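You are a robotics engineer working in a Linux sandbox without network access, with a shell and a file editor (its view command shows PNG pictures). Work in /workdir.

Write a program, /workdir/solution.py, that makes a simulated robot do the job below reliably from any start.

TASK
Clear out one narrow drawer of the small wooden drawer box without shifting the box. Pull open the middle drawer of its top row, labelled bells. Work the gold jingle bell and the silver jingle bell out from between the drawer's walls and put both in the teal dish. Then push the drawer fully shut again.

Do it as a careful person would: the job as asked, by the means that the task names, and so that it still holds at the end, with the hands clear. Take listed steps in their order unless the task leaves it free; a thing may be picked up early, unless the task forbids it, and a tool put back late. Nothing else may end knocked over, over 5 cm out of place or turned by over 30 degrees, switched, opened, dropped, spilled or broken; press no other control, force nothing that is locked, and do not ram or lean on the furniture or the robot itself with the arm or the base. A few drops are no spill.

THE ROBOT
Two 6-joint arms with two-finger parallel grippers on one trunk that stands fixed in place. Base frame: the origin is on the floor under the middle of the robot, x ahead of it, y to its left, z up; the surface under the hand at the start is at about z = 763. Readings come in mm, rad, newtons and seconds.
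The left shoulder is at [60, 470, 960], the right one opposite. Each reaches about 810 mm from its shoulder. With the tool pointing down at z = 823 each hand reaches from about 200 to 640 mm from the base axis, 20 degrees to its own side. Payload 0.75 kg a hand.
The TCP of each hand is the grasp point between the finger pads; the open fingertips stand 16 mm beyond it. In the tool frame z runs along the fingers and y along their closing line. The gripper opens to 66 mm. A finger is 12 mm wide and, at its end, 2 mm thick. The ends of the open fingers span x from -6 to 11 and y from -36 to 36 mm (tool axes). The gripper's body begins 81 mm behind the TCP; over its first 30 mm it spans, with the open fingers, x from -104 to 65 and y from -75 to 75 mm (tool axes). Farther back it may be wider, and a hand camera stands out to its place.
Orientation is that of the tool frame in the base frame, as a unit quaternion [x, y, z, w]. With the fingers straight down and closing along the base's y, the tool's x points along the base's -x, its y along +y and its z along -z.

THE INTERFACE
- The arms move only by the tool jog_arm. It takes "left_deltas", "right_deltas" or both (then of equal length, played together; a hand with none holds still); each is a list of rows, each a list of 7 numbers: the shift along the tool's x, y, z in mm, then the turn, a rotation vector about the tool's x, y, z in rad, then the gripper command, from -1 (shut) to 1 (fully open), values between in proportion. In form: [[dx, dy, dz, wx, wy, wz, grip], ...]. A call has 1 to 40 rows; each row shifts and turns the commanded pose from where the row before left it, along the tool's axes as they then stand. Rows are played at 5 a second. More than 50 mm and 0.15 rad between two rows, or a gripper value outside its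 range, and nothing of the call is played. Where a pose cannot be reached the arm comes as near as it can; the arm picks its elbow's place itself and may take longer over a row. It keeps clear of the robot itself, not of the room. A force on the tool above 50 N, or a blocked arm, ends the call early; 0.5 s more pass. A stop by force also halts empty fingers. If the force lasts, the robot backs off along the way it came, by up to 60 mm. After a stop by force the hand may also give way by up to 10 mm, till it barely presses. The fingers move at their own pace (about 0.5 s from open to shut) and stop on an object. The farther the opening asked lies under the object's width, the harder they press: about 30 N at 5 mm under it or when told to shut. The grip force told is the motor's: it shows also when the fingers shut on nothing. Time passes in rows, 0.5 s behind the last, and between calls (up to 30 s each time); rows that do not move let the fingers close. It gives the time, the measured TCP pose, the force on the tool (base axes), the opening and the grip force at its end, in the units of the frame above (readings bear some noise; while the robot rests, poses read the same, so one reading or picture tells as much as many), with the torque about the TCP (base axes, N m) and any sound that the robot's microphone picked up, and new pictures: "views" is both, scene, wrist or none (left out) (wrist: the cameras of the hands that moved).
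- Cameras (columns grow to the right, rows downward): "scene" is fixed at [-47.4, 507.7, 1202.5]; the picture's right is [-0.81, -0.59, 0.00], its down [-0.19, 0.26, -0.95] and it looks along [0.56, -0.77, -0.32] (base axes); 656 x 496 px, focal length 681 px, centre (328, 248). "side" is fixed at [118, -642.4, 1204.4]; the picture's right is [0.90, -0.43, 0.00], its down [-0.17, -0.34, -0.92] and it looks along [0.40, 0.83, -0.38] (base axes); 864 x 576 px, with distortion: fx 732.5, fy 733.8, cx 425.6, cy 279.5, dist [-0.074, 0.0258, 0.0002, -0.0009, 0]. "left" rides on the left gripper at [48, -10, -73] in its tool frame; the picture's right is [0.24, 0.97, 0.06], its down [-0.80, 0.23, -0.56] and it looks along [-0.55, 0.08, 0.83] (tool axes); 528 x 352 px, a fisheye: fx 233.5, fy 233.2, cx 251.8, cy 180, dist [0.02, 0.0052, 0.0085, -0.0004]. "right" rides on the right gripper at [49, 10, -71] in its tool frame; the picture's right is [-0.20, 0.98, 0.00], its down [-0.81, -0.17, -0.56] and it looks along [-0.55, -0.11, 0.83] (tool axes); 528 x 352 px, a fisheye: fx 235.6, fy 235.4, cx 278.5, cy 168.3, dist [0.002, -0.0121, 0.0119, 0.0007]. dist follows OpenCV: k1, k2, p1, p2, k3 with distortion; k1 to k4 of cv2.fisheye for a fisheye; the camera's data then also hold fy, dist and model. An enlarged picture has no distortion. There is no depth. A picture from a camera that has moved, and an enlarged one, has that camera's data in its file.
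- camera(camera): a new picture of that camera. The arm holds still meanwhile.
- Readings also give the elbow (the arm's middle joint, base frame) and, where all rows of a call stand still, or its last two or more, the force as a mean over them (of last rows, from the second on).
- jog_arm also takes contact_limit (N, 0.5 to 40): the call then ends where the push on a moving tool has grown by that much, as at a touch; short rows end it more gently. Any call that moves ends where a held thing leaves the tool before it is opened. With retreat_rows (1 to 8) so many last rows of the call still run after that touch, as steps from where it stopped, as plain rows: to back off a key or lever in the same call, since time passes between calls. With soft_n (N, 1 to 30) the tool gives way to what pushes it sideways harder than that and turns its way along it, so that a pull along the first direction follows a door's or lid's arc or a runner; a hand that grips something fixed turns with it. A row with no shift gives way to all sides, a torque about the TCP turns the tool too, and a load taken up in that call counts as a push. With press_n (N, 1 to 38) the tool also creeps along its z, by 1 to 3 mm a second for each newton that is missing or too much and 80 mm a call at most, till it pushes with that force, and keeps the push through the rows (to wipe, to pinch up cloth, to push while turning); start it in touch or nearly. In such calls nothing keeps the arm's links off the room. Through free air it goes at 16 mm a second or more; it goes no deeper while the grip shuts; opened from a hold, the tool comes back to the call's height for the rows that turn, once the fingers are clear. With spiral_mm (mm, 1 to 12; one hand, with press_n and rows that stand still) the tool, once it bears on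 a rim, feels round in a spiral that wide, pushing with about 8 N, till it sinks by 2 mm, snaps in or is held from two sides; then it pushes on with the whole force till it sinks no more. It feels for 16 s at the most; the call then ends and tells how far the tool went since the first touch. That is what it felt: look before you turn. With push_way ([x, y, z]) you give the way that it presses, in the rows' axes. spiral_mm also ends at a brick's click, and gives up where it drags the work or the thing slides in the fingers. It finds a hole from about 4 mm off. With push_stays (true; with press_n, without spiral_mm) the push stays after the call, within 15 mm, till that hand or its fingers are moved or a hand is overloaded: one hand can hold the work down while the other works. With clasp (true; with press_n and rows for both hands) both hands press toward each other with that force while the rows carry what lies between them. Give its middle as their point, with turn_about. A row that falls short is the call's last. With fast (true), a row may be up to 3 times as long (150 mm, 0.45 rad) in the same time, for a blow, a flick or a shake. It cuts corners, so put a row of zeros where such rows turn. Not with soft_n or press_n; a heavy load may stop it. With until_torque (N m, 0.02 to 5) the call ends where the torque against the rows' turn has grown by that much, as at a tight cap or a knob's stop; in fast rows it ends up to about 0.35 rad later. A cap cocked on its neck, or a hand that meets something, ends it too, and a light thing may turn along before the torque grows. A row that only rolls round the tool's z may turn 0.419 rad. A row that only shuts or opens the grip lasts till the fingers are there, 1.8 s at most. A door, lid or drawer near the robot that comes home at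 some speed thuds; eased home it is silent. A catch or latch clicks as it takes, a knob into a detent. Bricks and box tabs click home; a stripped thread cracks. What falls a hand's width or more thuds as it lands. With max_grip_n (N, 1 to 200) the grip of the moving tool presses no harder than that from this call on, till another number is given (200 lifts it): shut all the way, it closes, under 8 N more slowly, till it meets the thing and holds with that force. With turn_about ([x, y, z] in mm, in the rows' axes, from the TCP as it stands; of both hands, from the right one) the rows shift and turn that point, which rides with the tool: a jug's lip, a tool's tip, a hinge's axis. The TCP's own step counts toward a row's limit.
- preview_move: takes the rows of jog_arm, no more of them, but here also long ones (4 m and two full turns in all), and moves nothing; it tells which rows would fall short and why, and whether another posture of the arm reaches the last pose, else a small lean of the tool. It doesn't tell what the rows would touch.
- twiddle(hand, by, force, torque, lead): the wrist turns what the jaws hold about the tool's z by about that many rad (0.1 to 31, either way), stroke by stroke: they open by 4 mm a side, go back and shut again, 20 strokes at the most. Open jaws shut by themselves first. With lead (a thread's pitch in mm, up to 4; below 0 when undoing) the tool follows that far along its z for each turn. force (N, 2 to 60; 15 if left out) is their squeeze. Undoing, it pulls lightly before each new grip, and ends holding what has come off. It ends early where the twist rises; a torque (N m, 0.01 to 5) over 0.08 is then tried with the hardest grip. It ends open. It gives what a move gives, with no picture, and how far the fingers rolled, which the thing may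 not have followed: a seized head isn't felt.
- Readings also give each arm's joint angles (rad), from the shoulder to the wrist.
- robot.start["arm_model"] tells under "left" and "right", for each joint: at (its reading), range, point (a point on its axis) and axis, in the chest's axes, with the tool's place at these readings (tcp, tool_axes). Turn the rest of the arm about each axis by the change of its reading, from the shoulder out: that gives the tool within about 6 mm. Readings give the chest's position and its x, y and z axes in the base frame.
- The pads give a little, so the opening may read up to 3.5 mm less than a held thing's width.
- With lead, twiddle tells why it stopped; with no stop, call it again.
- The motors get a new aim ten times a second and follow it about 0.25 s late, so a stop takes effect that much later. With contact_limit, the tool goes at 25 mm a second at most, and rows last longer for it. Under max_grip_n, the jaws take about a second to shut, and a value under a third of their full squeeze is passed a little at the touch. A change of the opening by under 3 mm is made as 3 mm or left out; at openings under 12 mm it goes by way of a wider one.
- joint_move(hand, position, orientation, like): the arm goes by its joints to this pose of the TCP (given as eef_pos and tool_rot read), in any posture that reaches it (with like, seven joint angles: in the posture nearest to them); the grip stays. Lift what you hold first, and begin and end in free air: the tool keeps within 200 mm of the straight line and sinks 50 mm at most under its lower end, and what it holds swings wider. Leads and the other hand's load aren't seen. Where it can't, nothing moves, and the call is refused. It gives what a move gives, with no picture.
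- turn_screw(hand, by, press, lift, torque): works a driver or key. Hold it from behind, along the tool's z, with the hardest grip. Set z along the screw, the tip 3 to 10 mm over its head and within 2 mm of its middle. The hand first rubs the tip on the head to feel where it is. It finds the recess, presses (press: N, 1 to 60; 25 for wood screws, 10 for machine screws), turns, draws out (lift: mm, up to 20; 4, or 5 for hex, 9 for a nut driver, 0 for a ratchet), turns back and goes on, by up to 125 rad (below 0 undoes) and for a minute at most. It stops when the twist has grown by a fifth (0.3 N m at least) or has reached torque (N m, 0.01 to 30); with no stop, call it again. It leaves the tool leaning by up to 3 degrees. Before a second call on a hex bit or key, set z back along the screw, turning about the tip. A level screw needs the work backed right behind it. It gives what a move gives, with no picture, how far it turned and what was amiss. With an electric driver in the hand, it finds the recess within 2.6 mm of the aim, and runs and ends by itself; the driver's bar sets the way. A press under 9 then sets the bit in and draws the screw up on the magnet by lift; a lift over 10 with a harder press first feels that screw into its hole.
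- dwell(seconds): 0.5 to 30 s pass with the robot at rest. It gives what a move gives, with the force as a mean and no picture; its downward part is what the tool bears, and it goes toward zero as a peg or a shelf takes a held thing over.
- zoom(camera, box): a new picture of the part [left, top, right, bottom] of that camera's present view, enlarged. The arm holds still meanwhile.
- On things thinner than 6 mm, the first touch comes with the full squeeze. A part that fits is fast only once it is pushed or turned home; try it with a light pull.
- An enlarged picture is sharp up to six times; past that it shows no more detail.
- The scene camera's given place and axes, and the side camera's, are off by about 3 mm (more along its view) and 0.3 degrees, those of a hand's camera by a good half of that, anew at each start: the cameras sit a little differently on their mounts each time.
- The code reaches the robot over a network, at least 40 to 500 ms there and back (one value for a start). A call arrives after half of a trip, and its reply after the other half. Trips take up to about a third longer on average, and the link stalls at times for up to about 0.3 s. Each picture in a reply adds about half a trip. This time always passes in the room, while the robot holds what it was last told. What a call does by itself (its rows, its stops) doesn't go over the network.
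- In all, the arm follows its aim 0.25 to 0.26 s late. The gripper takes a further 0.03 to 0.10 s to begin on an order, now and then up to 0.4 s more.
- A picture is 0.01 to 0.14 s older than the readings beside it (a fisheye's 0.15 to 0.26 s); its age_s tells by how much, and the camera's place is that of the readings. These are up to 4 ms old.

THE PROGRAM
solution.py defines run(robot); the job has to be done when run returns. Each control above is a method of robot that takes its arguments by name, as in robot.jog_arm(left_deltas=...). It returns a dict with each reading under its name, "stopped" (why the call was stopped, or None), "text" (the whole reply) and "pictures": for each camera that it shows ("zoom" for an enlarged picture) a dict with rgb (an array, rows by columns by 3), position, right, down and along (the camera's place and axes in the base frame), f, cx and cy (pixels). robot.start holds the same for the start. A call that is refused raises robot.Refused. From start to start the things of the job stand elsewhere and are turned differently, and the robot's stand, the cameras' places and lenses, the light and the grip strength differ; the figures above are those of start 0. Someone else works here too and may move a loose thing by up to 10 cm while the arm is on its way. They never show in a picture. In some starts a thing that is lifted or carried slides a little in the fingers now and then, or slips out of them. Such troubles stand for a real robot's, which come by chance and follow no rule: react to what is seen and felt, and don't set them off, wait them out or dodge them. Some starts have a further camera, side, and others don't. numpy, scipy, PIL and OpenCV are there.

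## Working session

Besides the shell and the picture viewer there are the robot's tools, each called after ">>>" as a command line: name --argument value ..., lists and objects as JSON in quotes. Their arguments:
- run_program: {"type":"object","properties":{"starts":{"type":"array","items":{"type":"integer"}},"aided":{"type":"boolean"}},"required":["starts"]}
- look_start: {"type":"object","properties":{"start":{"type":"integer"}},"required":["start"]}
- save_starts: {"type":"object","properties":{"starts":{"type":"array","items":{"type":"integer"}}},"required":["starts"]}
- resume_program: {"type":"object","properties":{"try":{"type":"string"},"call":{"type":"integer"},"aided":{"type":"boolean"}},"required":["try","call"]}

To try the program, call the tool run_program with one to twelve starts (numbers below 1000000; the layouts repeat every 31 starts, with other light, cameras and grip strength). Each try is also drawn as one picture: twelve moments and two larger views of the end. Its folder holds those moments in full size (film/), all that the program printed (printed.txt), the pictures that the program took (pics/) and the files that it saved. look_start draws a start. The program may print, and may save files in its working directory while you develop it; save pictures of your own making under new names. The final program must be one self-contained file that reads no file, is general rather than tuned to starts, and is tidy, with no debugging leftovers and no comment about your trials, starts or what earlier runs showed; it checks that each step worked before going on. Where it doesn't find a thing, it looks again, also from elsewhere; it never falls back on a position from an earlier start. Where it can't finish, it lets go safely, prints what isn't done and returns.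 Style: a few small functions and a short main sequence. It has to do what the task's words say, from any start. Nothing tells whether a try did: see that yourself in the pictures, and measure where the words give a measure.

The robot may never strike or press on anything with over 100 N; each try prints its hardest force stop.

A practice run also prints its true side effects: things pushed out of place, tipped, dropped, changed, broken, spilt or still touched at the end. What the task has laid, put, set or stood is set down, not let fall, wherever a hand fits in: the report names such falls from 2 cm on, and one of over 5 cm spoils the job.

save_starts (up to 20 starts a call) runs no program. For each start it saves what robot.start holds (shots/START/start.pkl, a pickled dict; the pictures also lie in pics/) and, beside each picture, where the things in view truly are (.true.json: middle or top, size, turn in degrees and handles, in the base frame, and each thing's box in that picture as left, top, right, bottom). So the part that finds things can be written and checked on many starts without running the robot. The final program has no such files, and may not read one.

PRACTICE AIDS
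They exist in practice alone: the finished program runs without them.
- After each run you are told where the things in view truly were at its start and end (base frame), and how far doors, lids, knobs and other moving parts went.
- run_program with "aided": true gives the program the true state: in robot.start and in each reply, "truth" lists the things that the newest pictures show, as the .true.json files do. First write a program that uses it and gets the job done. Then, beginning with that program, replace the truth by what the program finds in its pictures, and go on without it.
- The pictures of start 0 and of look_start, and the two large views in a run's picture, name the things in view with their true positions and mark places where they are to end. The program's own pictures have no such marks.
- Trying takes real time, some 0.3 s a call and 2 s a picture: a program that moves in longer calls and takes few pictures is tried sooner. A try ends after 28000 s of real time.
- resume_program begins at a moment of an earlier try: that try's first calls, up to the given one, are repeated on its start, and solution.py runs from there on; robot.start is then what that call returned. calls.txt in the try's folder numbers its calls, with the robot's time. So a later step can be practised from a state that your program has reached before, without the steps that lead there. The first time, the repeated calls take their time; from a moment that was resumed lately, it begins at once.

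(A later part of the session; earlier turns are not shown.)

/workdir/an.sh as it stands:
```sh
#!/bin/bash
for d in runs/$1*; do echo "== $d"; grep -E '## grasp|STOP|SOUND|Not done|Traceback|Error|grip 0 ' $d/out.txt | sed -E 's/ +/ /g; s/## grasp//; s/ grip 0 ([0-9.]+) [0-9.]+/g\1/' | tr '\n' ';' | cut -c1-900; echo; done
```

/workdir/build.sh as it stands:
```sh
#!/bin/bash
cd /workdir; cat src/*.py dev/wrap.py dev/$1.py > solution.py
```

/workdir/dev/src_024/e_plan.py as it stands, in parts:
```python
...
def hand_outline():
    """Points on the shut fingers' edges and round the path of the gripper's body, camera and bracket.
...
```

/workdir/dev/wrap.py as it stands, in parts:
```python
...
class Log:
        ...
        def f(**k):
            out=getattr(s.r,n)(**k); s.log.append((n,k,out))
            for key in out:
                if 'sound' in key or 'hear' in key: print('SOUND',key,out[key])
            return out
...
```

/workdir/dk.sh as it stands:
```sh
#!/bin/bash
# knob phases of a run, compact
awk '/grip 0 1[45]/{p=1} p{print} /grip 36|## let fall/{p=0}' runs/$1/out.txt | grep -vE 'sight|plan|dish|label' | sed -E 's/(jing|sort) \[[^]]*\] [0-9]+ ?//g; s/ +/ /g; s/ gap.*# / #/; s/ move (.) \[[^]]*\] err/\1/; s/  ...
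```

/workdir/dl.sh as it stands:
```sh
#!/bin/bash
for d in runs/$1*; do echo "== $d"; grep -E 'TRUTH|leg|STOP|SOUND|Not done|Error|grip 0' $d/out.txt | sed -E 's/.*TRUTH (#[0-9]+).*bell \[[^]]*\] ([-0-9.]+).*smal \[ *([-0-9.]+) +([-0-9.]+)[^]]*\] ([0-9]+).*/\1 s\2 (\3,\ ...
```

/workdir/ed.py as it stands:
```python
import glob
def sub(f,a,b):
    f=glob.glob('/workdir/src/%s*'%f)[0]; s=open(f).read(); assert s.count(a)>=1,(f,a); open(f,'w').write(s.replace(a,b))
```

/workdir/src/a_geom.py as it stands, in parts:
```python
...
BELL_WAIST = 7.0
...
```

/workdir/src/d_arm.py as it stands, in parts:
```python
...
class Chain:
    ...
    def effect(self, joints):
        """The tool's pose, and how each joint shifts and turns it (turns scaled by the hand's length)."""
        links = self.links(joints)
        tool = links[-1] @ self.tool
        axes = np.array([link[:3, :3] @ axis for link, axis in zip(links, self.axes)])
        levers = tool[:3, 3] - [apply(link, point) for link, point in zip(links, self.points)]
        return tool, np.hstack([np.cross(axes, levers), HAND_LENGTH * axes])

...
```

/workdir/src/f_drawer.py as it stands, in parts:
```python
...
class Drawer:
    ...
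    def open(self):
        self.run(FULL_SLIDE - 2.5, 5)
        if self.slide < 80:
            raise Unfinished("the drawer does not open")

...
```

>>> run_program --starts '[4000,4001,4002,4003,4004,4005,4006,4007]' --aided true

```text
start 4000: the program ran to its end; ended at 438 s after 188 calls; force stops 0; side effects: none; picture: runs/027_start4000/film.png
truly, at the start (base frame, mm): bells drawer middle [603.0, 139.0, 843.0], slid to 0.0 (shut 0.0, open 95.0); sorting dish middle [429.0, 20.0, 772.0], turned 121.0 degrees; small drawer box middle [613.0, 139.0, 822.0], turned -91.0 degrees; buttons drawer middle [605.0, 233.0, 843.0], slid to 0.0 (shut 0.0, open 95.0); twine drawer middle [602.0, 46.0, 843.0], slid to 0.0 (shut 0.0, open 95.0); foam drawer middle [605.0, 233.0, 782.0], slid to 0.0 (shut 0.0, open 95.0); large enamel dot middle [610.0, 375.0, 761.0], turned -98.0 degrees; spare drawer middle [602.0, 46.0, 782.0], slid to 0.0 (shut 0.0, open 95.0); enamel dot backing film middle [628.0, 344.0, 759.0], turned -98.0 degrees; blue pulpboard tag middle [615.0, 461.0, 759.0], turned -124.0 degrees; gems drawer middle [603.0, 139.0, 782.0], slid to 0.0 (shut 0.0, open 95.0); cream pulpboard tag middle [565.0, 530.0, 759.0], turned -78.0 degrees; ink pad lid middle [706.0, -159.0, 771.0], turned -74.0 degrees; cocoa card middle [617.0, -313.0, 766.0], turned -89.0 degrees
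truly, at the end (base frame, mm): bells drawer middle [604.0, 140.0, 843.0], slid to 0.0 (shut 0.0, open 95.0); jingle bell middle [416.0, 16.0, 771.0], turned -25.0 degrees; sorting dish middle [429.0, 20.0, 772.0], turned 121.0 degrees; jingle bell middle [435.0, 34.0, 771.0], turned 1.0 degrees; small drawer box middle [613.0, 139.0, 822.0], turned -91.0 degrees; cream pulpboard tag middle [565.0, 530.0, 759.0], turned -78.0 degrees; buttons drawer middle [605.0, 233.0, 843.0], slid to 0.0 (shut 0.0, open 95.0); large enamel dot middle [610.0, 375.0, 761.0], turned -98.0 degrees; blue pulpboard tag middle [615.0, 461.0, 759.0], turned -124.0 degrees
truly, parts that move: bells drawer slides from 0 (shut) to 95 (open) mm: 0 at the start, 0 to 94.4 on the way, 0 at the end; buttons drawer slides from 0 (shut) to 95 (open) mm: 0 at the start, 0 to 0 on the way, 0 at the end; twine drawer slides from 0 (shut) to 95 (open) mm: 0 at the start, 0 to 0 on the way, 0 at the end; foam drawer slides from 0 (shut) to 95 (open) mm: 0 at the start, 0 to 0 on the way, 0 at the end; spare drawer slides from 0 (shut) to 95 (open) mm: 0 at the start, 0 to 0 on the way, 0 at the end; gems drawer slides from 0 (shut) to 95 (open) mm: 0 at the start, 0 to 0 on the way, 0 at the end; stamp press lid turns from 0 (shut) to 186 (open) degrees: -1.2 at the start, -1.2 to -1.2 on the way, -1.2 at the end; press crank turns from 0 (shut) to 1080 (open) degrees: 0 at the start, 0 to 0 on the way, 0 at the end

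start 4001: the program ran to its end; ended at 402 s after 187 calls; force stops 0; side effects: none; picture: runs/027_start4001/film.png
truly, at the start (base frame, mm): bells drawer middle [543.0, 49.0, 842.0], slid to 0.0 (shut 0.0, open 95.0); sorting dish middle [376.0, -124.0, 770.0], turned -73.0 degrees; small drawer box middle [553.0, 50.0, 822.0], turned -85.0 degrees; buttons drawer middle [536.0, 142.0, 842.0], slid to 0.0 (shut 0.0, open 95.0); large enamel dot middle [418.0, 282.0, 760.0], turned -70.0 degrees; large enamel dot middle [429.0, 286.0, 760.0], turned -70.0 degrees; enamel dot backing film middle [449.0, 263.0, 758.0], turned -70.0 degrees; large enamel dot middle [440.0, 290.0, 760.0], turned -70.0 degrees; large enamel dot middle [450.0, 294.0, 760.0], turned -70.0 degrees; foam drawer middle [536.0, 142.0, 781.0], slid to 0.0 (shut 0.0, open 95.0); blue pulpboard tag middle [443.0, 349.0, 758.0], turned -111.0 degrees; twine drawer middle [551.0, -43.0, 842.0], slid to 0.0 (shut 0.0, open 95.0); gems drawer middle [543.0, 49.0, 781.0], slid to 0.0 (shut 0.0, open 95.0); cream pulpboard tag middle [404.0, 425.0, 758.0], turned -47.0 degrees; spare drawer middle [551.0, -43.0, 781.0], slid to 0.0 (shut 0.0, open 95.0); press crank middle [717.0, 209.0, 890.0], turned to 0.0 degrees (shut 0.0, open 1080.0)
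truly, at the end (base frame, mm): bells drawer middle [543.0, 49.0, 842.0], slid to 0.0 (shut 0.0, open 95.0); jingle bell middle [367.0, -111.0, 770.0], turned -70.0 degrees; sorting dish middle [376.0, -123.0, 770.0], turned -73.0 degrees; jingle bell middle [387.0, -137.0, 770.0], turned 171.0 degrees; small drawer box middle [553.0, 49.0, 822.0], turned -85.0 degrees; cream pulpboard tag middle [404.0, 425.0, 758.0], turned -47.0 degrees; blue pulpboard tag middle [443.0, 349.0, 758.0], turned -111.0 degrees; large enamel dot middle [418.0, 282.0, 760.0], turned -70.0 degrees; large enamel dot middle [429.0, 286.0, 760.0], turned -70.0 degrees; small enamel dot middle [422.0, 272.0, 760.0], turned -70.0 degrees; large enamel dot middle [440.0, 290.0, 760.0], turned -70.0 degrees; small enamel dot middle [433.0, 276.0, 760.0], turned -70.0 degrees; large enamel dot middle [450.0, 294.0, 760.0], turned -70.0 degrees; small enamel dot middle [425.0, 263.0, 760.0], turned -70.0 degrees; small enamel dot middle [436.0, 267.0, 760.0], turned -70.0 degrees; small enamel dot middle [428.0, 255.0, 760.0], turned -70.0 degrees
truly, parts that move: bells drawer slides from 0 (shut) to 95 (open) mm: 0 at the start, 0 to 93.6 on the way, 0 at the end; buttons drawer slides from 0 (shut) to 95 (open) mm: 0 at the start, 0 to 0 on the way, 0 at the end; foam drawer slides from 0 (shut) to 95 (open) mm: 0 at the start, 0 to 0.1 on the way, 0.1 at the end; twine drawer slides from 0 (shut) to 95 (open) mm: 0 at the start, 0 to 0 on the way, 0 at the end; gems drawer slides from 0 (shut) to 95 (open) mm: 0 at the start, 0 to 0 on the way, 0 at the end; spare drawer slides from 0 (shut) to 95 (open) mm: 0 at the start, 0 to 0 on the way, 0 at the end; press crank turns from 0 (shut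) to 1080 (open) degrees: 0 at the start, 0 to 0 on the way, 0 at the end; stamp press lid turns from 0 (shut) to 186 (open) degrees: -1.2 at the start, -1.2 to -1.2 on the way, -1.2 at the end

start 4002: the program ran to its end; ended at 345 s after 171 calls; force stops 0; side effects: none; picture: runs/027_start4002/film.png
truly, at the start (base frame, mm): bells drawer middle [571.0, -10.0, 844.0], slid to 0.0 (shut 0.0, open 95.0); sorting dish middle [381.0, -120.0, 773.0], turned -62.0 degrees; small drawer box middle [581.0, -11.0, 823.0], turned -92.0 degrees; buttons drawer middle [575.0, 83.0, 844.0], slid to 0.0 (shut 0.0, open 95.0); twine drawer middle [568.0, -104.0, 844.0], slid to 0.0 (shut 0.0, open 95.0); foam drawer middle [575.0, 83.0, 783.0], slid to 0.0 (shut 0.0, open 95.0); blue pulpboard tag middle [512.0, 277.0, 760.0], turned -93.0 degrees; gems drawer middle [571.0, -10.0, 783.0], slid to 0.0 (shut 0.0, open 95.0); spare drawer middle [568.0, -104.0, 783.0], slid to 0.0 (shut 0.0, open 95.0); enamel dot backing film middle [615.0, 186.0, 759.0], turned -93.0 degrees; ink pad lid middle [666.0, -311.0, 772.0], turned -76.0 degrees; cocoa card middle [573.0, -463.0, 767.0], turned -90.0 degrees; cream pulpboard tag middle [601.0, 383.0, 760.0], turned -107.0 degrees; press crank middle [770.0, 174.0, 892.0], turned to 0.0 degrees (shut 0.0, open 1080.0)
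truly, at the end (base frame, mm): bells drawer middle [571.0, -10.0, 844.0], slid to 0.3 (shut 0.0, open 95.0); jingle bell middle [380.0, -107.0, 773.0], turned 70.0 degrees; sorting dish middle [382.0, -121.0, 773.0], turned -62.0 degrees; jingle bell middle [388.0, -129.0, 772.0], turned 77.0 degrees; small drawer box middle [581.0, -11.0, 823.0], turned -92.0 degrees; blue pulpboard tag middle [512.0, 277.0, 760.0], turned -93.0 degrees; cocoa card middle [573.0, -463.0, 767.0], turned -90.0 degrees; cream pulpboard tag middle [601.0, 383.0, 760.0], turned -107.0 degrees; pull tab middle [594.0, -541.0, 767.0], slid to 0.0 (shut 0.0, open 12.0)
truly, parts that move: bells drawer slides from 0 (shut) to 95 (open) mm: 0 at the start, 0 to 93.2 on the way, 0.3 at the end; buttons drawer slides from 0 (shut) to 95 (open) mm: 0 at the start, 0 to 0 on the way, 0 at the end; twine drawer slides from 0 (shut) to 95 (open) mm: 0 at the start, 0 to 0 on the way, 0 at the end; foam drawer slides from 0 (shut) to 95 (open) mm: 0 at the start, 0 to 0 on the way, 0 at the end; gems drawer slides from 0 (shut) to 95 (open) mm: 0 at the start, 0 to 0 on the way, 0 at the end; spare drawer slides from 0 (shut) to 95 (open) mm: 0 at the start, 0 to 0 on the way, 0 at the end; press crank turns from 0 (shut) to 1080 (open) degrees: 0 at the start, 0 to 0 on the way, 0 at the end; pull tab slides from 0 (shut) to 12 (open) mm: 0 at the start, 0 to 0 on the way, 0 at the end

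start 4003: the program ran to its end; ended at 352 s after 179 calls; force stops 0; side effects: none; picture: runs/027_start4003/film.png
truly, at the start (base frame, mm): bells drawer middle [598.0, -27.0, 852.0], slid to 0.0 (shut 0.0, open 95.0); sorting dish middle [420.0, -218.0, 780.0], turned -161.0 degrees; small drawer box middle [608.0, -27.0, 831.0], turned -89.0 degrees; buttons drawer middle [596.0, 66.0, 852.0], slid to 0.0 (shut 0.0, open 95.0); twine drawer middle [600.0, -120.0, 852.0], slid to 0.0 (shut 0.0, open 95.0); foam drawer middle [596.0, 66.0, 791.0], slid to 0.0 (shut 0.0, open 95.0); enamel dot backing film middle [548.0, 203.0, 767.0], turned -102.0 degrees; spare drawer middle [600.0, -120.0, 791.0], slid to 0.0 (shut 0.0, open 95.0); gems drawer middle [598.0, -27.0, 791.0], slid to 0.0 (shut 0.0, open 95.0); blue pulpboard tag middle [502.0, 293.0, 768.0], turned -82.0 degrees
truly, at the end (base frame, mm): bells drawer middle [594.0, -25.0, 852.0], slid to 0.5 (shut 0.0, open 95.0); jingle bell middle [413.0, -210.0, 780.0], turned -173.0 degrees; sorting dish middle [420.0, -218.0, 780.0], turned -161.0 degrees; jingle bell middle [430.0, -223.0, 780.0], turned -100.0 degrees; small drawer box middle [604.0, -25.0, 831.0], turned -89.0 degrees; blue pulpboard tag middle [502.0, 293.0, 768.0], turned -82.0 degrees; cream pulpboard tag middle [596.0, 332.0, 768.0], turned -80.0 degrees; enamel dot backing film middle [548.0, 203.0, 767.0], turned -102.0 degrees; cocoa card middle [627.0, -479.0, 775.0], turned -87.0 degrees
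truly, parts that move: bells drawer slides from 0 (shut) to 95 (open) mm: 0 at the start, 0 to 90 on the way, 0.5 at the end; buttons drawer slides from 0 (shut) to 95 (open) mm: 0 at the start, 0 to 0 on the way, 0 at the end; twine drawer slides from 0 (shut) to 95 (open) mm: 0 at the start, 0 to 0 on the way, 0 at the end; foam drawer slides from 0 (shut) to 95 (open) mm: 0 at the start, 0 to 0 on the way, 0 at the end; spare drawer slides from 0 (shut) to 95 (open) mm: 0 at the start, 0 to 0 on the way, 0 at the end; gems drawer slides from 0 (shut) to 95 (open) mm: 0 at the start, 0 to 0 on the way, 0 at the end; stamp press lid turns from 0 (shut) to 186 (open) degrees: -1.2 at the start, -1.2 to -1.2 on the way, -1.2 at the end; press crank turns from 0 (shut) to 1080 (open) degrees: 0 at the start, 0 to 0 on the way, 0 at the end

start 4004: the program ran to its end; ended at 373 s after 168 calls; force stops 0; side effects: none; picture: runs/027_start4004/film.png
truly, at the start (base frame, mm): bells drawer middle [539.0, -86.0, 836.0], slid to 0.0 (shut 0.0, open 95.0); sorting dish middle [354.0, -251.0, 764.0], turned 12.0 degrees; small drawer box middle [549.0, -87.0, 816.0], turned -96.0 degrees; twine drawer middle [529.0, -179.0, 836.0], slid to 0.0 (shut 0.0, open 95.0); buttons drawer middle [549.0, 7.0, 836.0], slid to 0.0 (shut 0.0, open 95.0); ink pad lid middle [613.0, -392.0, 764.0], turned -80.0 degrees; spare drawer middle [529.0, -179.0, 775.0], slid to 0.0 (shut 0.0, open 95.0); small enamel dot middle [455.0, 125.0, 754.0], turned -105.0 degrees; cocoa card middle [509.0, -538.0, 760.0], turned -94.0 degrees; small enamel dot middle [457.0, 134.0, 754.0], turned -105.0 degrees; small enamel dot middle [466.0, 122.0, 754.0], turned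 -105.0 degrees; small enamel dot middle [468.0, 131.0, 754.0], turned -105.0 degrees; small enamel dot middle [477.0, 120.0, 754.0], turned -105.0 degrees; small enamel dot middle [479.0, 128.0, 754.0], turned -105.0 degrees; small enamel dot middle [488.0, 117.0, 754.0], turned -105.0 degrees; small enamel dot middle [490.0, 125.0, 754.0], turned -105.0 degrees
truly, at the end (base frame, mm): bells drawer middle [539.0, -86.0, 836.0], slid to 0.0 (shut 0.0, open 95.0); jingle bell middle [357.0, -265.0, 764.0], turned -102.0 degrees; sorting dish middle [354.0, -251.0, 764.0], turned 12.0 degrees; jingle bell middle [354.0, -236.0, 764.0], turned -145.0 degrees; small drawer box middle [549.0, -87.0, 816.0], turned -96.0 degrees; cocoa card middle [509.0, -538.0, 760.0], turned -94.0 degrees; cream pulpboard tag middle [497.0, 287.0, 752.0], turned -105.0 degrees; twine spool middle [508.0, -159.0, 838.0], turned -96.0 degrees; twine drawer middle [529.0, -178.0, 836.0], slid to 0.0 (shut 0.0, open 95.0); blue pulpboard tag middle [510.0, 231.0, 752.0], turned -94.0 degrees; pull tab middle [524.0, -617.0, 759.0], slid to 0.0 (shut 0.0, open 12.0); large enamel dot middle [469.0, 180.0, 754.0], turned -105.0 degrees; small enamel dot middle [466.0, 169.0, 754.0], turned -105.0 degrees; large enamel dot middle [480.0, 177.0, 754.0], turned -105.0 degrees; ink pad lid middle [613.0, -392.0, 764.0], turned -80.0 degrees; small enamel dot middle [464.0, 160.0, 754.0], turned -105.0 degrees
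truly, parts that move: bells drawer slides from 0 (shut) to 95 (open) mm: 0 at the start, 0 to 95 on the way, 0 at the end; twine drawer slides from 0 (shut) to 95 (open) mm: 0 at the start, 0 to 0 on the way, 0 at the end; buttons drawer slides from 0 (shut) to 95 (open) mm: 0 at the start, 0 to 0 on the way, 0 at the end; spare drawer slides from 0 (shut) to 95 (open) mm: 0 at the start, 0 to 0 on the way, 0 at the end; foam drawer slides from 0 (shut) to 95 (open) mm: 0 at the start, 0 to 0 on the way, 0 at the end; gems drawer slides from 0 (shut) to 95 (open) mm: 0 at the start, 0 to 0 on the way, 0 at the end; pull tab slides from 0 (shut) to 12 (open) mm: 0 at the start, 0 to 0 on the way, 0 at the end

start 4005: the program ran to its end; ended at 339 s after 174 calls; force stops 0; side effects: none; picture: runs/027_start4005/film.png
truly, at the start (base frame, mm): bells drawer middle [526.0, -70.0, 842.0], slid to 0.0 (shut 0.0, open 95.0); sorting dish middle [336.0, -168.0, 771.0], turned -59.0 degrees; small drawer box middle [536.0, -71.0, 822.0], turned -95.0 degrees; buttons drawer middle [535.0, 23.0, 842.0], slid to 0.0 (shut 0.0, open 95.0); twine drawer middle [517.0, -163.0, 842.0], slid to 0.0 (shut 0.0, open 95.0); small enamel dot middle [458.0, 151.0, 760.0], turned -107.0 degrees; small enamel dot middle [469.0, 148.0, 760.0], turned -107.0 degrees; foam drawer middle [535.0, 23.0, 781.0], slid to 0.0 (shut 0.0, open 95.0); small enamel dot middle [460.0, 160.0, 760.0], turned -107.0 degrees; small enamel dot middle [463.0, 169.0, 760.0], turned -107.0 degrees; small enamel dot middle [474.0, 165.0, 760.0], turned -107.0 degrees; gems drawer middle [526.0, -70.0, 781.0], slid to 0.0 (shut 0.0, open 95.0); enamel dot backing film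 middle [488.0, 172.0, 758.0], turned -107.0 degrees; large enamel dot middle [496.0, 198.0, 760.0], turned -107.0 degrees; spare drawer middle [517.0, -163.0, 781.0], slid to 0.0 (shut 0.0, open 95.0); large enamel dot middle [507.0, 195.0, 760.0], turned -107.0 degrees
truly, at the end (base frame, mm): bells drawer middle [525.0, -69.0, 842.0], slid to 0.0 (shut 0.0, open 95.0); jingle bell middle [339.0, -181.0, 771.0], turned 22.0 degrees; sorting dish middle [336.0, -168.0, 771.0], turned -59.0 degrees; jingle bell middle [327.0, -156.0, 771.0], turned 175.0 degrees; small drawer box middle [535.0, -70.0, 822.0], turned -95.0 degrees; cream pulpboard tag middle [461.0, 320.0, 759.0], turned -104.0 degrees; cocoa card middle [502.0, -522.0, 766.0], turned -93.0 degrees; twine spool middle [495.0, -143.0, 845.0], turned -95.0 degrees; twine drawer middle [516.0, -162.0, 842.0], slid to 0.0 (shut 0.0, open 95.0); pull tab middle [519.0, -600.0, 766.0], slid to -0.0 (shut 0.0, open 12.0); large enamel dot middle [474.0, 205.0, 760.0], turned -107.0 degrees; blue pulpboard tag middle [526.0, 253.0, 759.0], turned -56.0 degrees; large enamel dot middle [485.0, 202.0, 760.0], turned -107.0 degrees; ink pad lid middle [604.0, -375.0, 771.0], turned -79.0 degrees; glass craft mat middle [574.0, -540.0, 761.0], turned -95.0 degrees; large enamel dot middle [496.0, 198.0, 760.0], turned -107.0 degrees
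truly, parts that move: bells drawer slides from 0 (shut) to 95 (open) mm: 0 at the start, 0 to 94.9 on the way, 0 at the end; buttons drawer slides from 0 (shut) to 95 (open) mm: 0 at the start, 0 to 0 on the way, 0 at the end; twine drawer slides from 0 (shut) to 95 (open) mm: 0 at the start, 0 to 0 on the way, 0 at the end; foam drawer slides from 0 (shut) to 95 (open) mm: 0 at the start, 0 to 0 on the way, 0 at the end; gems drawer slides from 0 (shut) to 95 (open) mm: 0 at the start, 0 to 0 on the way, 0 at the end; spare drawer slides from 0 (shut) to 95 (open) mm: 0 at the start, 0 to 0 on the way, 0 at the end; pull tab slides from 0 (shut) to 12 (open) mm: -0 at the start, -0 to -0 on the way, -0 at the end; stamp press lid turns from 0 (shut) to 186 (open) degrees: -1.2 at the start, -1.2 to -1.2 on the way, -1.2 at the end

start 4006: the program ran to its end; ended at 409 s after 191 calls; force stops 0; side effects: none; picture: runs/027_start4006/film.png
truly, at the start (base frame, mm): bells drawer middle [589.0, 25.0, 850.0], slid to 0.0 (shut 0.0, open 95.0); sorting dish middle [402.0, -106.0, 778.0], turned 109.0 degrees; small drawer box middle [599.0, 25.0, 829.0], turned -92.0 degrees; twine drawer middle [586.0, -68.0, 850.0], slid to 0.0 (shut 0.0, open 95.0); spare drawer middle [586.0, -68.0, 789.0], slid to 0.0 (shut 0.0, open 95.0); buttons drawer middle [592.0, 118.0, 850.0], slid to 0.0 (shut 0.0, open 95.0); enamel dot backing film middle [578.0, 242.0, 766.0], turned -124.0 degrees; gems drawer middle [589.0, 25.0, 789.0], slid to 0.0 (shut 0.0, open 95.0); foam drawer middle [592.0, 118.0, 789.0], slid to 0.0 (shut 0.0, open 95.0); large enamel dot middle [575.0, 278.0, 768.0], turned -124.0 degrees; large enamel dot middle [584.0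, 272.0, 768.0], turned -124.0 degrees; cream pulpboard tag middle [522.0, 370.0, 766.0], turned -90.0 degrees; large enamel dot middle [594.0, 265.0, 768.0], turned -124.0 degrees; large enamel dot middle [603.0, 258.0, 768.0], turned -124.0 degrees; blue pulpboard tag middle [604.0, 334.0, 766.0], turned -102.0 degrees; ink pad lid middle [687.0, -275.0, 778.0], turned -75.0 degrees
truly, at the end (base frame, mm): bells drawer middle [588.0, 24.0, 850.0], slid to 0.0 (shut 0.0, open 95.0); jingle bell middle [391.0, -118.0, 778.0], turned 101.0 degrees; sorting dish middle [401.0, -111.0, 778.0], turned 109.0 degrees; jingle bell middle [413.0, -116.0, 778.0], turned 87.0 degrees; small drawer box middle [598.0, 24.0, 829.0], turned -91.0 degrees; cream pulpboard tag middle [522.0, 370.0, 766.0], turned -90.0 degrees; cocoa card middle [596.0, -428.0, 773.0], turned -90.0 degrees; large enamel dot middle [575.0, 278.0, 768.0], turned -124.0 degrees; blue pulpboard tag middle [604.0, 334.0, 766.0], turned -102.0 degrees; large enamel dot middle [584.0, 272.0, 768.0], turned -124.0 degrees; pull tab middle [617.0, -505.0, 773.0], slid to -0.0 (shut 0.0, open 12.0); enamel dot backing film middle [578.0, 242.0, 766.0], turned -124.0 degrees; clear stamp block middle [601.0, -575.0, 779.0], turned -91.0 degrees; large enamel dot middle [594.0, 265.0, 768.0], turned -124.0 degrees
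truly, parts that move: bells drawer slides from 0 (shut) to 95 (open) mm: 0 at the start, 0 to 93.7 on the way, 0 at the end; twine drawer slides from 0 (shut) to 95 (open) mm: 0 at the start, 0 to 0 on the way, 0 at the end; spare drawer slides from 0 (shut) to 95 (open) mm: 0 at the start, 0 to 0 on the way, 0 at the end; buttons drawer slides from 0 (shut) to 95 (open) mm: 0 at the start, 0 to 0 on the way, 0 at the end; gems drawer slides from 0 (shut) to 95 (open) mm: 0 at the start, 0 to 0 on the way, 0 at the end; foam drawer slides from 0 (shut) to 95 (open) mm: 0 at the start, 0 to 0 on the way, 0 at the end; pull tab slides from 0 (shut) to 12 (open) mm: -0 at the start, -0 to -0 on the way, -0 at the end; stamp press lid turns from 0 (shut) to 186 (open) degrees: -1.2 at the start, -1.2 to -1.2 on the way, -1.2 at the end

start 4007: the program ran to its end; ended at 627 s after 298 calls; force stops 0; side effects: none; picture: runs/027_start4007/film.png
truly, at the start (base frame, mm): bells drawer middle [514.0, -56.0, 836.0], slid to 0.0 (shut 0.0, open 95.0); sorting dish middle [304.0, -233.0, 764.0], turned -140.0 degrees; small drawer box middle [524.0, -57.0, 815.0], turned -95.0 degrees; buttons drawer middle [522.0, 37.0, 836.0], slid to 0.0 (shut 0.0, open 95.0); foam drawer middle [522.0, 37.0, 775.0], slid to 0.0 (shut 0.0, open 95.0); twine drawer middle [507.0, -149.0, 836.0], slid to 0.0 (shut 0.0, open 95.0); gems drawer middle [514.0, -56.0, 775.0], slid to 0.0 (shut 0.0, open 95.0); enamel dot backing film middle [533.0, 171.0, 752.0], turned -99.0 degrees; large enamel dot middle [515.0, 202.0, 754.0], turned -99.0 degrees; large enamel dot middle [526.0, 200.0, 754.0], turned -99.0 degrees; large enamel dot middle [537.0, 198.0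, 754.0], turned -99.0 degrees; large enamel dot middle [549.0, 197.0, 754.0], turned -99.0 degrees; blue pulpboard tag middle [456.0, 283.0, 752.0], turned -135.0 degrees; spare drawer middle [507.0, -149.0, 775.0], slid to 0.0 (shut 0.0, open 95.0); ink pad lid middle [596.0, -360.0, 764.0], turned -78.0 degrees; cocoa card middle [497.0, -508.0, 759.0], turned -93.0 degrees
truly, at the end (base frame, mm): bells drawer middle [514.0, -55.0, 836.0], slid to 0.0 (shut 0.0, open 95.0); jingle bell middle [298.0, -216.0, 762.0], turned -114.0 degrees; sorting dish middle [304.0, -233.0, 764.0], turned -140.0 degrees; jingle bell middle [303.0, -244.0, 764.0], turned -2.0 degrees; small drawer box middle [524.0, -56.0, 815.0], turned -95.0 degrees; cocoa card middle [497.0, -508.0, 759.0], turned -93.0 degrees; blue pulpboard tag middle [456.0, 283.0, 752.0], turned -135.0 degrees; pull tab middle [514.0, -587.0, 759.0], slid to -0.0 (shut 0.0, open 12.0); twine drawer middle [506.0, -148.0, 836.0], slid to 0.0 (shut 0.0, open 95.0); twine spool middle [485.0, -129.0, 837.0], turned -95.0 degrees; cream pulpboard tag middle [550.0, 318.0, 752.0], turned -100.0 degrees; glass craft mat middle [569.0, -525.0, 755.0], turned -95.0 degrees; clear stamp block middle [495.0, -655.0, 765.0], turned -94.0 degrees; ink pad lid middle [596.0, -360.0, 764.0], turned -78.0 degrees; large enamel dot middle [515.0, 202.0, 754.0], turned -99.0 degrees; large enamel dot middle [526.0, 200.0, 754.0], turned -99.0 degrees
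truly, parts that move: bells drawer slides from 0 (shut) to 95 (open) mm: 0 at the start, 0 to 93.1 on the way, 0 at the end; buttons drawer slides from 0 (shut) to 95 (open) mm: 0 at the start, 0 to 0 on the way, 0 at the end; foam drawer slides from 0 (shut) to 95 (open) mm: 0 at the start, 0 to 0 on the way, 0 at the end; twine drawer slides from 0 (shut) to 95 (open) mm: 0 at the start, 0 to 0 on the way, 0 at the end; gems drawer slides from 0 (shut) to 95 (open) mm: 0 at the start, 0 to 0 on the way, 0 at the end; spare drawer slides from 0 (shut) to 95 (open) mm: 0 at the start, 0 to 0 on the way, 0 at the end; pull tab slides from 0 (shut) to 12 (open) mm: -0 at the start, -0 to -0 on the way, -0 at the end; stamp press lid turns from 0 (shut) to 186 (open) degrees: -1.2 at the start, -1.2 to -1.2 on the way, -1.2 at the end
```

```bash
cd /workdir; ./an.sh 027; ./dl.sh 027_start4003 | sed 's/ leg lag/L/g' | cut -c1-1800
```

```text
== runs/027_start4000
g15.3; left [-64. 6.5 -7. 7.9] merit -1.0;g14.1; left [-38.4 -10.5 -7. 7.8] merit -0.9;g14.1;g15.1;

== runs/027_start4001
g14.9; left [-35.9 -4.6 -7. 8.5] merit -0.9;g14.9; right [-64.1 20.2 -7. 8.5] merit -4.7;g14.8;g14.9;

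== runs/027_start4002
g14.8; left [-42.4 -24. -7. 9.2] merit -2.1;g16.6; right [19.4 4.5 -7. 9.2] merit -8.0;g16.6;g14.8;

== runs/027_start4003
g15.1; right [-25.7 -7.6 -7. 9. ] merit -2.9;g16.2; right [14. 8.6 -7. 9. ] merit -6.9;g16.2;g15.1;

== runs/027_start4004
g15.0; right [-59.4 21.8 -7. 8. ] merit -1.6;g14.0; right [-30.9 -26.2 -7. 8. ] merit -2.6;g14.0;g15.0;

== runs/027_start4005
g15.0; right [-60.3 23.6 -7. 8.8] merit -2.3;g15.6; right [-33.1 -25.4 -7. 9. ] merit -2.5;g15.6;g15.0;

== runs/027_start4006
g15.1; left [-42.2 -15.6 -7. 8.8] merit -1.5;g15.7; right [-61.3 15.5 -7. 8.8] merit -5.0;g15.4;g14.9;

== runs/027_start4007
g15.2; right [-43.1 -15.6 -7. 8. ] merit -0.6;g14.4; right [-48.9 23.2 -7. 8. ] merit -0.9;g14.4;SOUND heard thud;STOP stopped in row 16 (right hand): the held thing left the tool; the commanded pose is now th;g15.2; right [-87.8 52.2 -78. 8. ] merit -0.5;g15.9;g15.2;SOUND heard thud;

== runs/027_start4003
#30 s0.0 (68.,-0.7,t0);#35 s0.0 (68.,-0.7,t0); grip 0 15.1 28.0;#44 s0.0 (68.,-0.7,t0);L 5.6 crept 1.1 drag 0.0;#45 s0.1 (67.,-0.6,t0);L 2.8 crept 1.1 drag 1.9;#46 s4.4 (67.,-0.6,t0);L 2.0 crept 1.3 drag 2.8;#47 s9.2 (67.,-0.6,t0);L 1.5 crept 2.2 drag 3.5;#49 s14.4 (65.,-0.6,t0);L 0.3 crept 2.3 drag 4.0;#50 s35.1 (65.,-0.6,t0);L 1.1 crept 2.4 drag 4.1;#51 s78.6 (65.,-0.6,t0);#52 s89.9 (65.,-0.6,t0);#56 s90.0 (65.,-0.6,t0);#60 s90.0 (64.,0.4,t0);#76 s90.0 (64.,0.4,t0);#84 s90.0 (64.,0.4,t0); grip 0 16.2 27.1;#91 s90.0 (64.,0.4,t0);#93 s90.0 (64.,0.4,t0);#98 s90.0 (64.,0.4,t0);#101 s90.0 (64.,0.4,t0);#109 s90.0 (64.,0.4,t0);#117 s90.0 (64.,0.4,t0); grip 0 16.2 27.7;#123 s90.0 (64.,0.4,t0);#125 s90.0 (64.,0.4,t0);#131 s90.0 (64.,0.4,t0);#134 s90.0 (64.,0.4,t0);#142 s90.0 (64.,0.4,t0);#146 s90.0 (64.,0.4,t0);#151 s90.0 (65.,0.4,t0); grip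 0 15.1 27.6;#157 s90.0 (65.,-0.6,t0);L 1.0 crept -0.5 drag 4.4;#159 s84.4 (64.,0.4,t0);L 1.3 crept -0.4 drag 4.8;#160 s64.8 (64.,1.4,t0);L 0.9 crept -0.4 drag 5.2;#161 s20.8 (64.,1.4,t0);L -0.1 crept -0.4 drag 5.5;#162 s8.9 (64.,1.4,t0);#163 s0.6 (64.,1.4,t0);#167 s0.5 (64.,1.4,t0);#171 s0.5 (64.,1.4,t0);
```

```bash
cd /workdir && ./dk.sh 027_start4007 | tail -7; ./dk.sh 027_start4003 | head -12; grep -E 'TRUTH|dish|plan|## grasp' runs/027_start4006/out.txt | sed -n '/## grasp/,$p' | sed -E 's/bell \[[^]]*\] [0-9.]+//; s/smal.*//; s/ +/ /g' | cut -c1-150 | head -30
```

```text
r [-0.7 -0.5 -1.3] F [-9 -1.9 -7.9] #268 | r [-0.5 -0.8 -0.4] F [ -4 -14.9 -0.3] #269 |  S 18.1  [ 68.2 0.6]
r [-1.4 -0.3 -1.3] F [12 4.2 4.1] #271 | l [-0.7 0.2 -0.6] F [-13 11.2 0.9] #272 | l [-1. 0.5 -0.7] F [-18 15.5 -0.3] #273 | l [-0.3 0.1 1.5] F [-4 2.6 4.7] #274 | l [ 0.2 0.2 -0.1] F [ 16 -17.4 20.4] #275 |  S 18.1  [ 68.2 0.6]
r [-1.4 1. 0.4] F [ -5 -14. 5.4] #276 | r [-0.7 -0.4 -0.4] F [ -8 -14.5 4.6] #277 | r [-0.4 0.2 0.3] F [ -6 -13.8 4.6] #279 |  grip 0 15.2 26.3
 S 18.0  [ 68.2 0.6]
r [-0.1 0.2 -0.2] F [-12 -14.4 4.8] #281 |  leg lag 0.1 crept -0.1 drag 1.4 |  S 11.3  [ 68.2 0.6]
SOUND heard thud | r [-2.2 0. -0.3] F [-14 -16.2 4.9] #282 |  S -0.0  [ 68.2 0.6]
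r [ 0. 0. -0.] F [ 2 3.4 -1.5] #283 |  grip 36 36.3 0.1
 grip 0 15.1 28.0
 S 0.0  [ 68. -0.7]
r [ 5.6 -0.5 -0.1] F [23 24.6 -3.6] #45 |  leg lag 5.6 crept 1.1 drag 0.0 |  S 0.1  [ 67. -0.6]
r [ 2.8 -0.6 0.1] F [23 21.2 -2.2] #46 |  leg lag 2.8 crept 1.1 drag 1.9 |  S 4.4  [ 67. -0.6]
r [ 2. -0.5 0. ] F [22 17. -1.9] #47 |  leg lag 2.0 crept 1.3 drag 2.8 |  S 9.2  [ 67. -0.6]
l [-2.1 0.1 0.1] F [ 21 -24.4 29.8] #48 | r [1.5 0.7 0.1] F [23 18.7 -1.3] #49 |  leg lag 1.5 crept 2.2 drag 3.5 |  S 14.4  [ 65. -0.6]
r [0.3 1. 0.2] F [21 18.5 0.3] #50 |  leg lag 0.3 crept 2.3 drag 4.0 |  S 35.1  [ 65. -0.6]
r [1.1 1.8 0.5] F [20 17.6 0.3] #51 |  leg lag 1.1 crept 2.4 drag 4.1 |  S 78.6  [ 65. -0.6]
r [0.3 2.2 0.5] F [20 16.8 0.6] #52 |  S 89.9  [ 65. -0.6]
r [-0. 0.2 -0.1] F [ -7 -13.8 0.2] #53 |  grip 36 36.1 0.0
 grip 0 15.1 27.6
 S 90.0  [ 65. -0.6]
## grasp left [-42.2 -15.6 -7. 8.8] merit -1.5
 TRUTH #100 jing [-62.5 14.6 -5. ] 0 sort [-124. -136.3 -72. ] 0 jing [-43.5 -15.9 -4. ] 2 
 TRUTH #102 jing [-62.5 14.6 -5. ] 0 sort [-124. -136.3 -72. ] 0 jing [-46.2 5.1 67. ] 2 
 plan left [-125. -134. -73.5 8.8] merit -2.5 [ 27.2 15.3 156.7 3. 0. 10.9 10.8 -8.6 1.2 5.7] room 4.4
 dish 0.46 [-124. -136. -59.] 43.0 colour 0.09 -0.05
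 TRUTH #108 jing [-62.5 14.6 -5. ] 0 sort [-123.9 -137.3 -72. ] 0 jing [-114.8 -143.1 -71. ] 16 
 TRUTH #111 jing [-62.5 14.6 -5. ] 0 sort [-124.8 -141.4 -72. ] 0 jing [-112.7 -146. -72. ] 0 
 dish 0.80 [-125. -139. -59.] 43 colour 0.28 0.28
 TRUTH #121 jing [-62.5 14.6 -5. ] 0 sort [-124.8 -141.4 -72. ] 0 jing [-112.7 -146. -72. ] 0 
 TRUTH #130 jing [-62.5 14.6 -5. ] 0 sort [-124.8 -141.4 -72. ] 0 jing [-112.7 -146. -72. ] 0 
 plan left [-61.3 15.5 -7. 8.8] merit -5.5 [ 4.1 -14.2 51.3 3.9 0. 11.6 0. 0. 0. 5.6] room 0.9
 plan right [-61.3 15.5 -7. 8.8] merit -5.0 [17.7 0.9 47.9 4.5 0. 13.2 0. 0. 0. 8. ] room 4.1
 plan left [-125. -139. -73.5 8.8] merit -2.8 [ 30.2 9.3 -38.5 3.9 0. 11.6 -9.7 -7.3 1.6 5.7] room 3.6
 plan right [-125. -139. -73.5 8.8] merit -1.1 [ -16.6 -6.3 -149.6 4.5 0. 13.2 -11.8 -7.6 1.8 5.6] room 6.1
## grasp right [-61.3 15.5 -7. 8.8] merit -5.0
 TRUTH #137 jing [-62.5 16.6 -4. ] 1 sort [-124.8 -141.4 -72. ] 0 jing [-112.7 -146. -72. ] 0 
 TRUTH #139 jing [-76.9 -2.9 65. ] 2 sort [-124.8 -141.4 -72. ] 0 jing [-112.7 -146. -72. ] 0 
 plan right [-125. -139. -73.5 8.8] merit -1.1 [ -16.6 -7.3 -153.2 4.5 0. 13.2 -11. -8.3 1.8 5.5] room 6.3
 dish 0.69 [-124. -139. -59.] 43.0 colour 0.28 0.30
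 TRUTH #144 jing [-135.6 -147.7 -70. ] 1 sort [-124.8 -141.4 -72. ] 0 jing [-112.7 -146. -72. ] 0 
 TRUTH #147 jing [-134.6 -148.7 -72. ] 0 sort [-124.8 -141.4 -72. ] 0 jing [-112.7 -146. -72. ] 0 
 dish 0.79 [-125. -139. -59.] 43 colour 0.27 0.28
 TRUTH #156 jing [-134.6 -148.7 -72. ] 0 sort [-124.8 -141.4 -72. ] 0 jing [-112.7 -146. -72. ] 0 
 TRUTH #160 jing [-134.6 -148.7 -72. ] 0 sort [-124.8 -141.4 -72. ] 0 jing [-112.7 -146. -72. ] 0 
 TRUTH #165 jing [-134.6 -148.7 -72. ] 0 sort [-124.8 -141.4 -72. ] 0 jing [-112.7 -146. -72. ] 0 
 TRUTH #170 jing [-134.6 -148.7 -72. ] 0 sort [-124.8 -141.4 -72. ] 0 jing [-112.7 -146. -72. ] 0 
 TRUTH #171 jing [-134.6 -148.7 -72. ] 0 sort [-124.8 -141.4 -72. ] 0 jing [-112.7 -146. -72. ] 0 
 TRUTH #172 jing [-134.6 -148.7 -72. ] 0 sort [-124.8 -141.4 -72. ] 0 jing [-112.7 -146. -72. ] 0 
 TRUTH #173 jing [-134.6 -148.7 -72. ] 0 sort [-124.8 -141.4 -72. ] 0 jing [-112.7 -146. -72. ] 0 
 TRUTH #174 jing [-134.6 -148.7 -72. ] 0 sort [-124.8 -141.4 -72. ] 0 jing [-112.7 -146. -72. ] 0 
```

```bash
cd /workdir && cat > t52.py <<'E'
import re,glob,sys,numpy as np
rows=[]
for d in sorted(sum([glob.glob('runs/%s*'%p) for p in sys.argv[1:]],[])):
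    out=[]
    for l in open(d+'/out.txt'):
        m=re.match(r'  move (.) \[(.*?)\] err \[(.*?)\] F \[(.*?)\]',l)
        if m:
            g,e,F=[np.array(m[i].split(),float) for i in (2,3,4)]
            if g[0]>20 and 55<g[2]<70 and F[2]>12:
                u=np.array([.72,-.69 if m[1]=='l' else .69,0])
                out.append('%3.0f/%2.0f(%.1f)'%(F@u,F[2],e@u)); rows.append((F@u,F[2],e@u,np.linalg.norm(F)))
    print(d[5:],*out)
print(np.mean(rows,0).round(1),np.std(rows,0).round(1),np.max(rows,0).round(1))
E
python t52.py 026 027
```

```text
026_start12  13/18(-0.1)  12/19(-0.3)
026_start2031  -4/14(-0.2)  12/28(-0.7)  -4/14(-0.3)   8/23(-0.6)
026_start3002  20/20(0.0)  21/20(-0.1)  21/20(-0.1)   3/21(-0.1)
027_start4000  24/20(-1.1)  11/20(-0.7)
027_start4001  -1/16(0.0)   6/15(-0.1)
027_start4002  27/20(0.1)  12/16(-0.2)
027_start4003  24/20(-0.2)  32/30(-1.6)  -1/18(0.0)  38/30(-0.8)
027_start4004   3/16(-0.3)   2/15(-0.1)
027_start4005  -1/15(0.0)  -8/14(-0.1)
027_start4006  -9/14(-0.6)   1/16(-0.1)
027_start4007   3/16(-0.1)  16/19(-0.1)  24/20(0.0)
[10.5 18.9 -0.3 23.8] [12.2  4.3  0.4  8.6] [38.4 29.8  0.1 48.6]
```

```bash
cd /workdir && cat > e1.py <<'E'
from ed import sub
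sub('d','''        way = np.eye(6)[1] * effect[:, 2] * force[2]
''','''        way = force[2] * np.array([0, -1, 1, 0, 0, 0])  # shoulder down, elbow outward
''')
sub('a','9.0, 14.0, 3.0, 380.0','9.0, 13.5, 3.0, 380.0')
sub('e','''np.maximum(bell[2] - BELL_WAIST + 0.5 - points[..., 2].min(1), 0) * 2''','''np.maximum(lowest - points[..., 2].min(1), 0) * 2''')
sub('e','''    outline, opening = hand_outline()
    upright''','''    lowest = bell[2] - BELL_WAIST + (3 if spread else 0.5)
    outline, opening = hand_outline()
    upright''')
E
python e1.py && ./build.sh full
```

```text
(no output)
```

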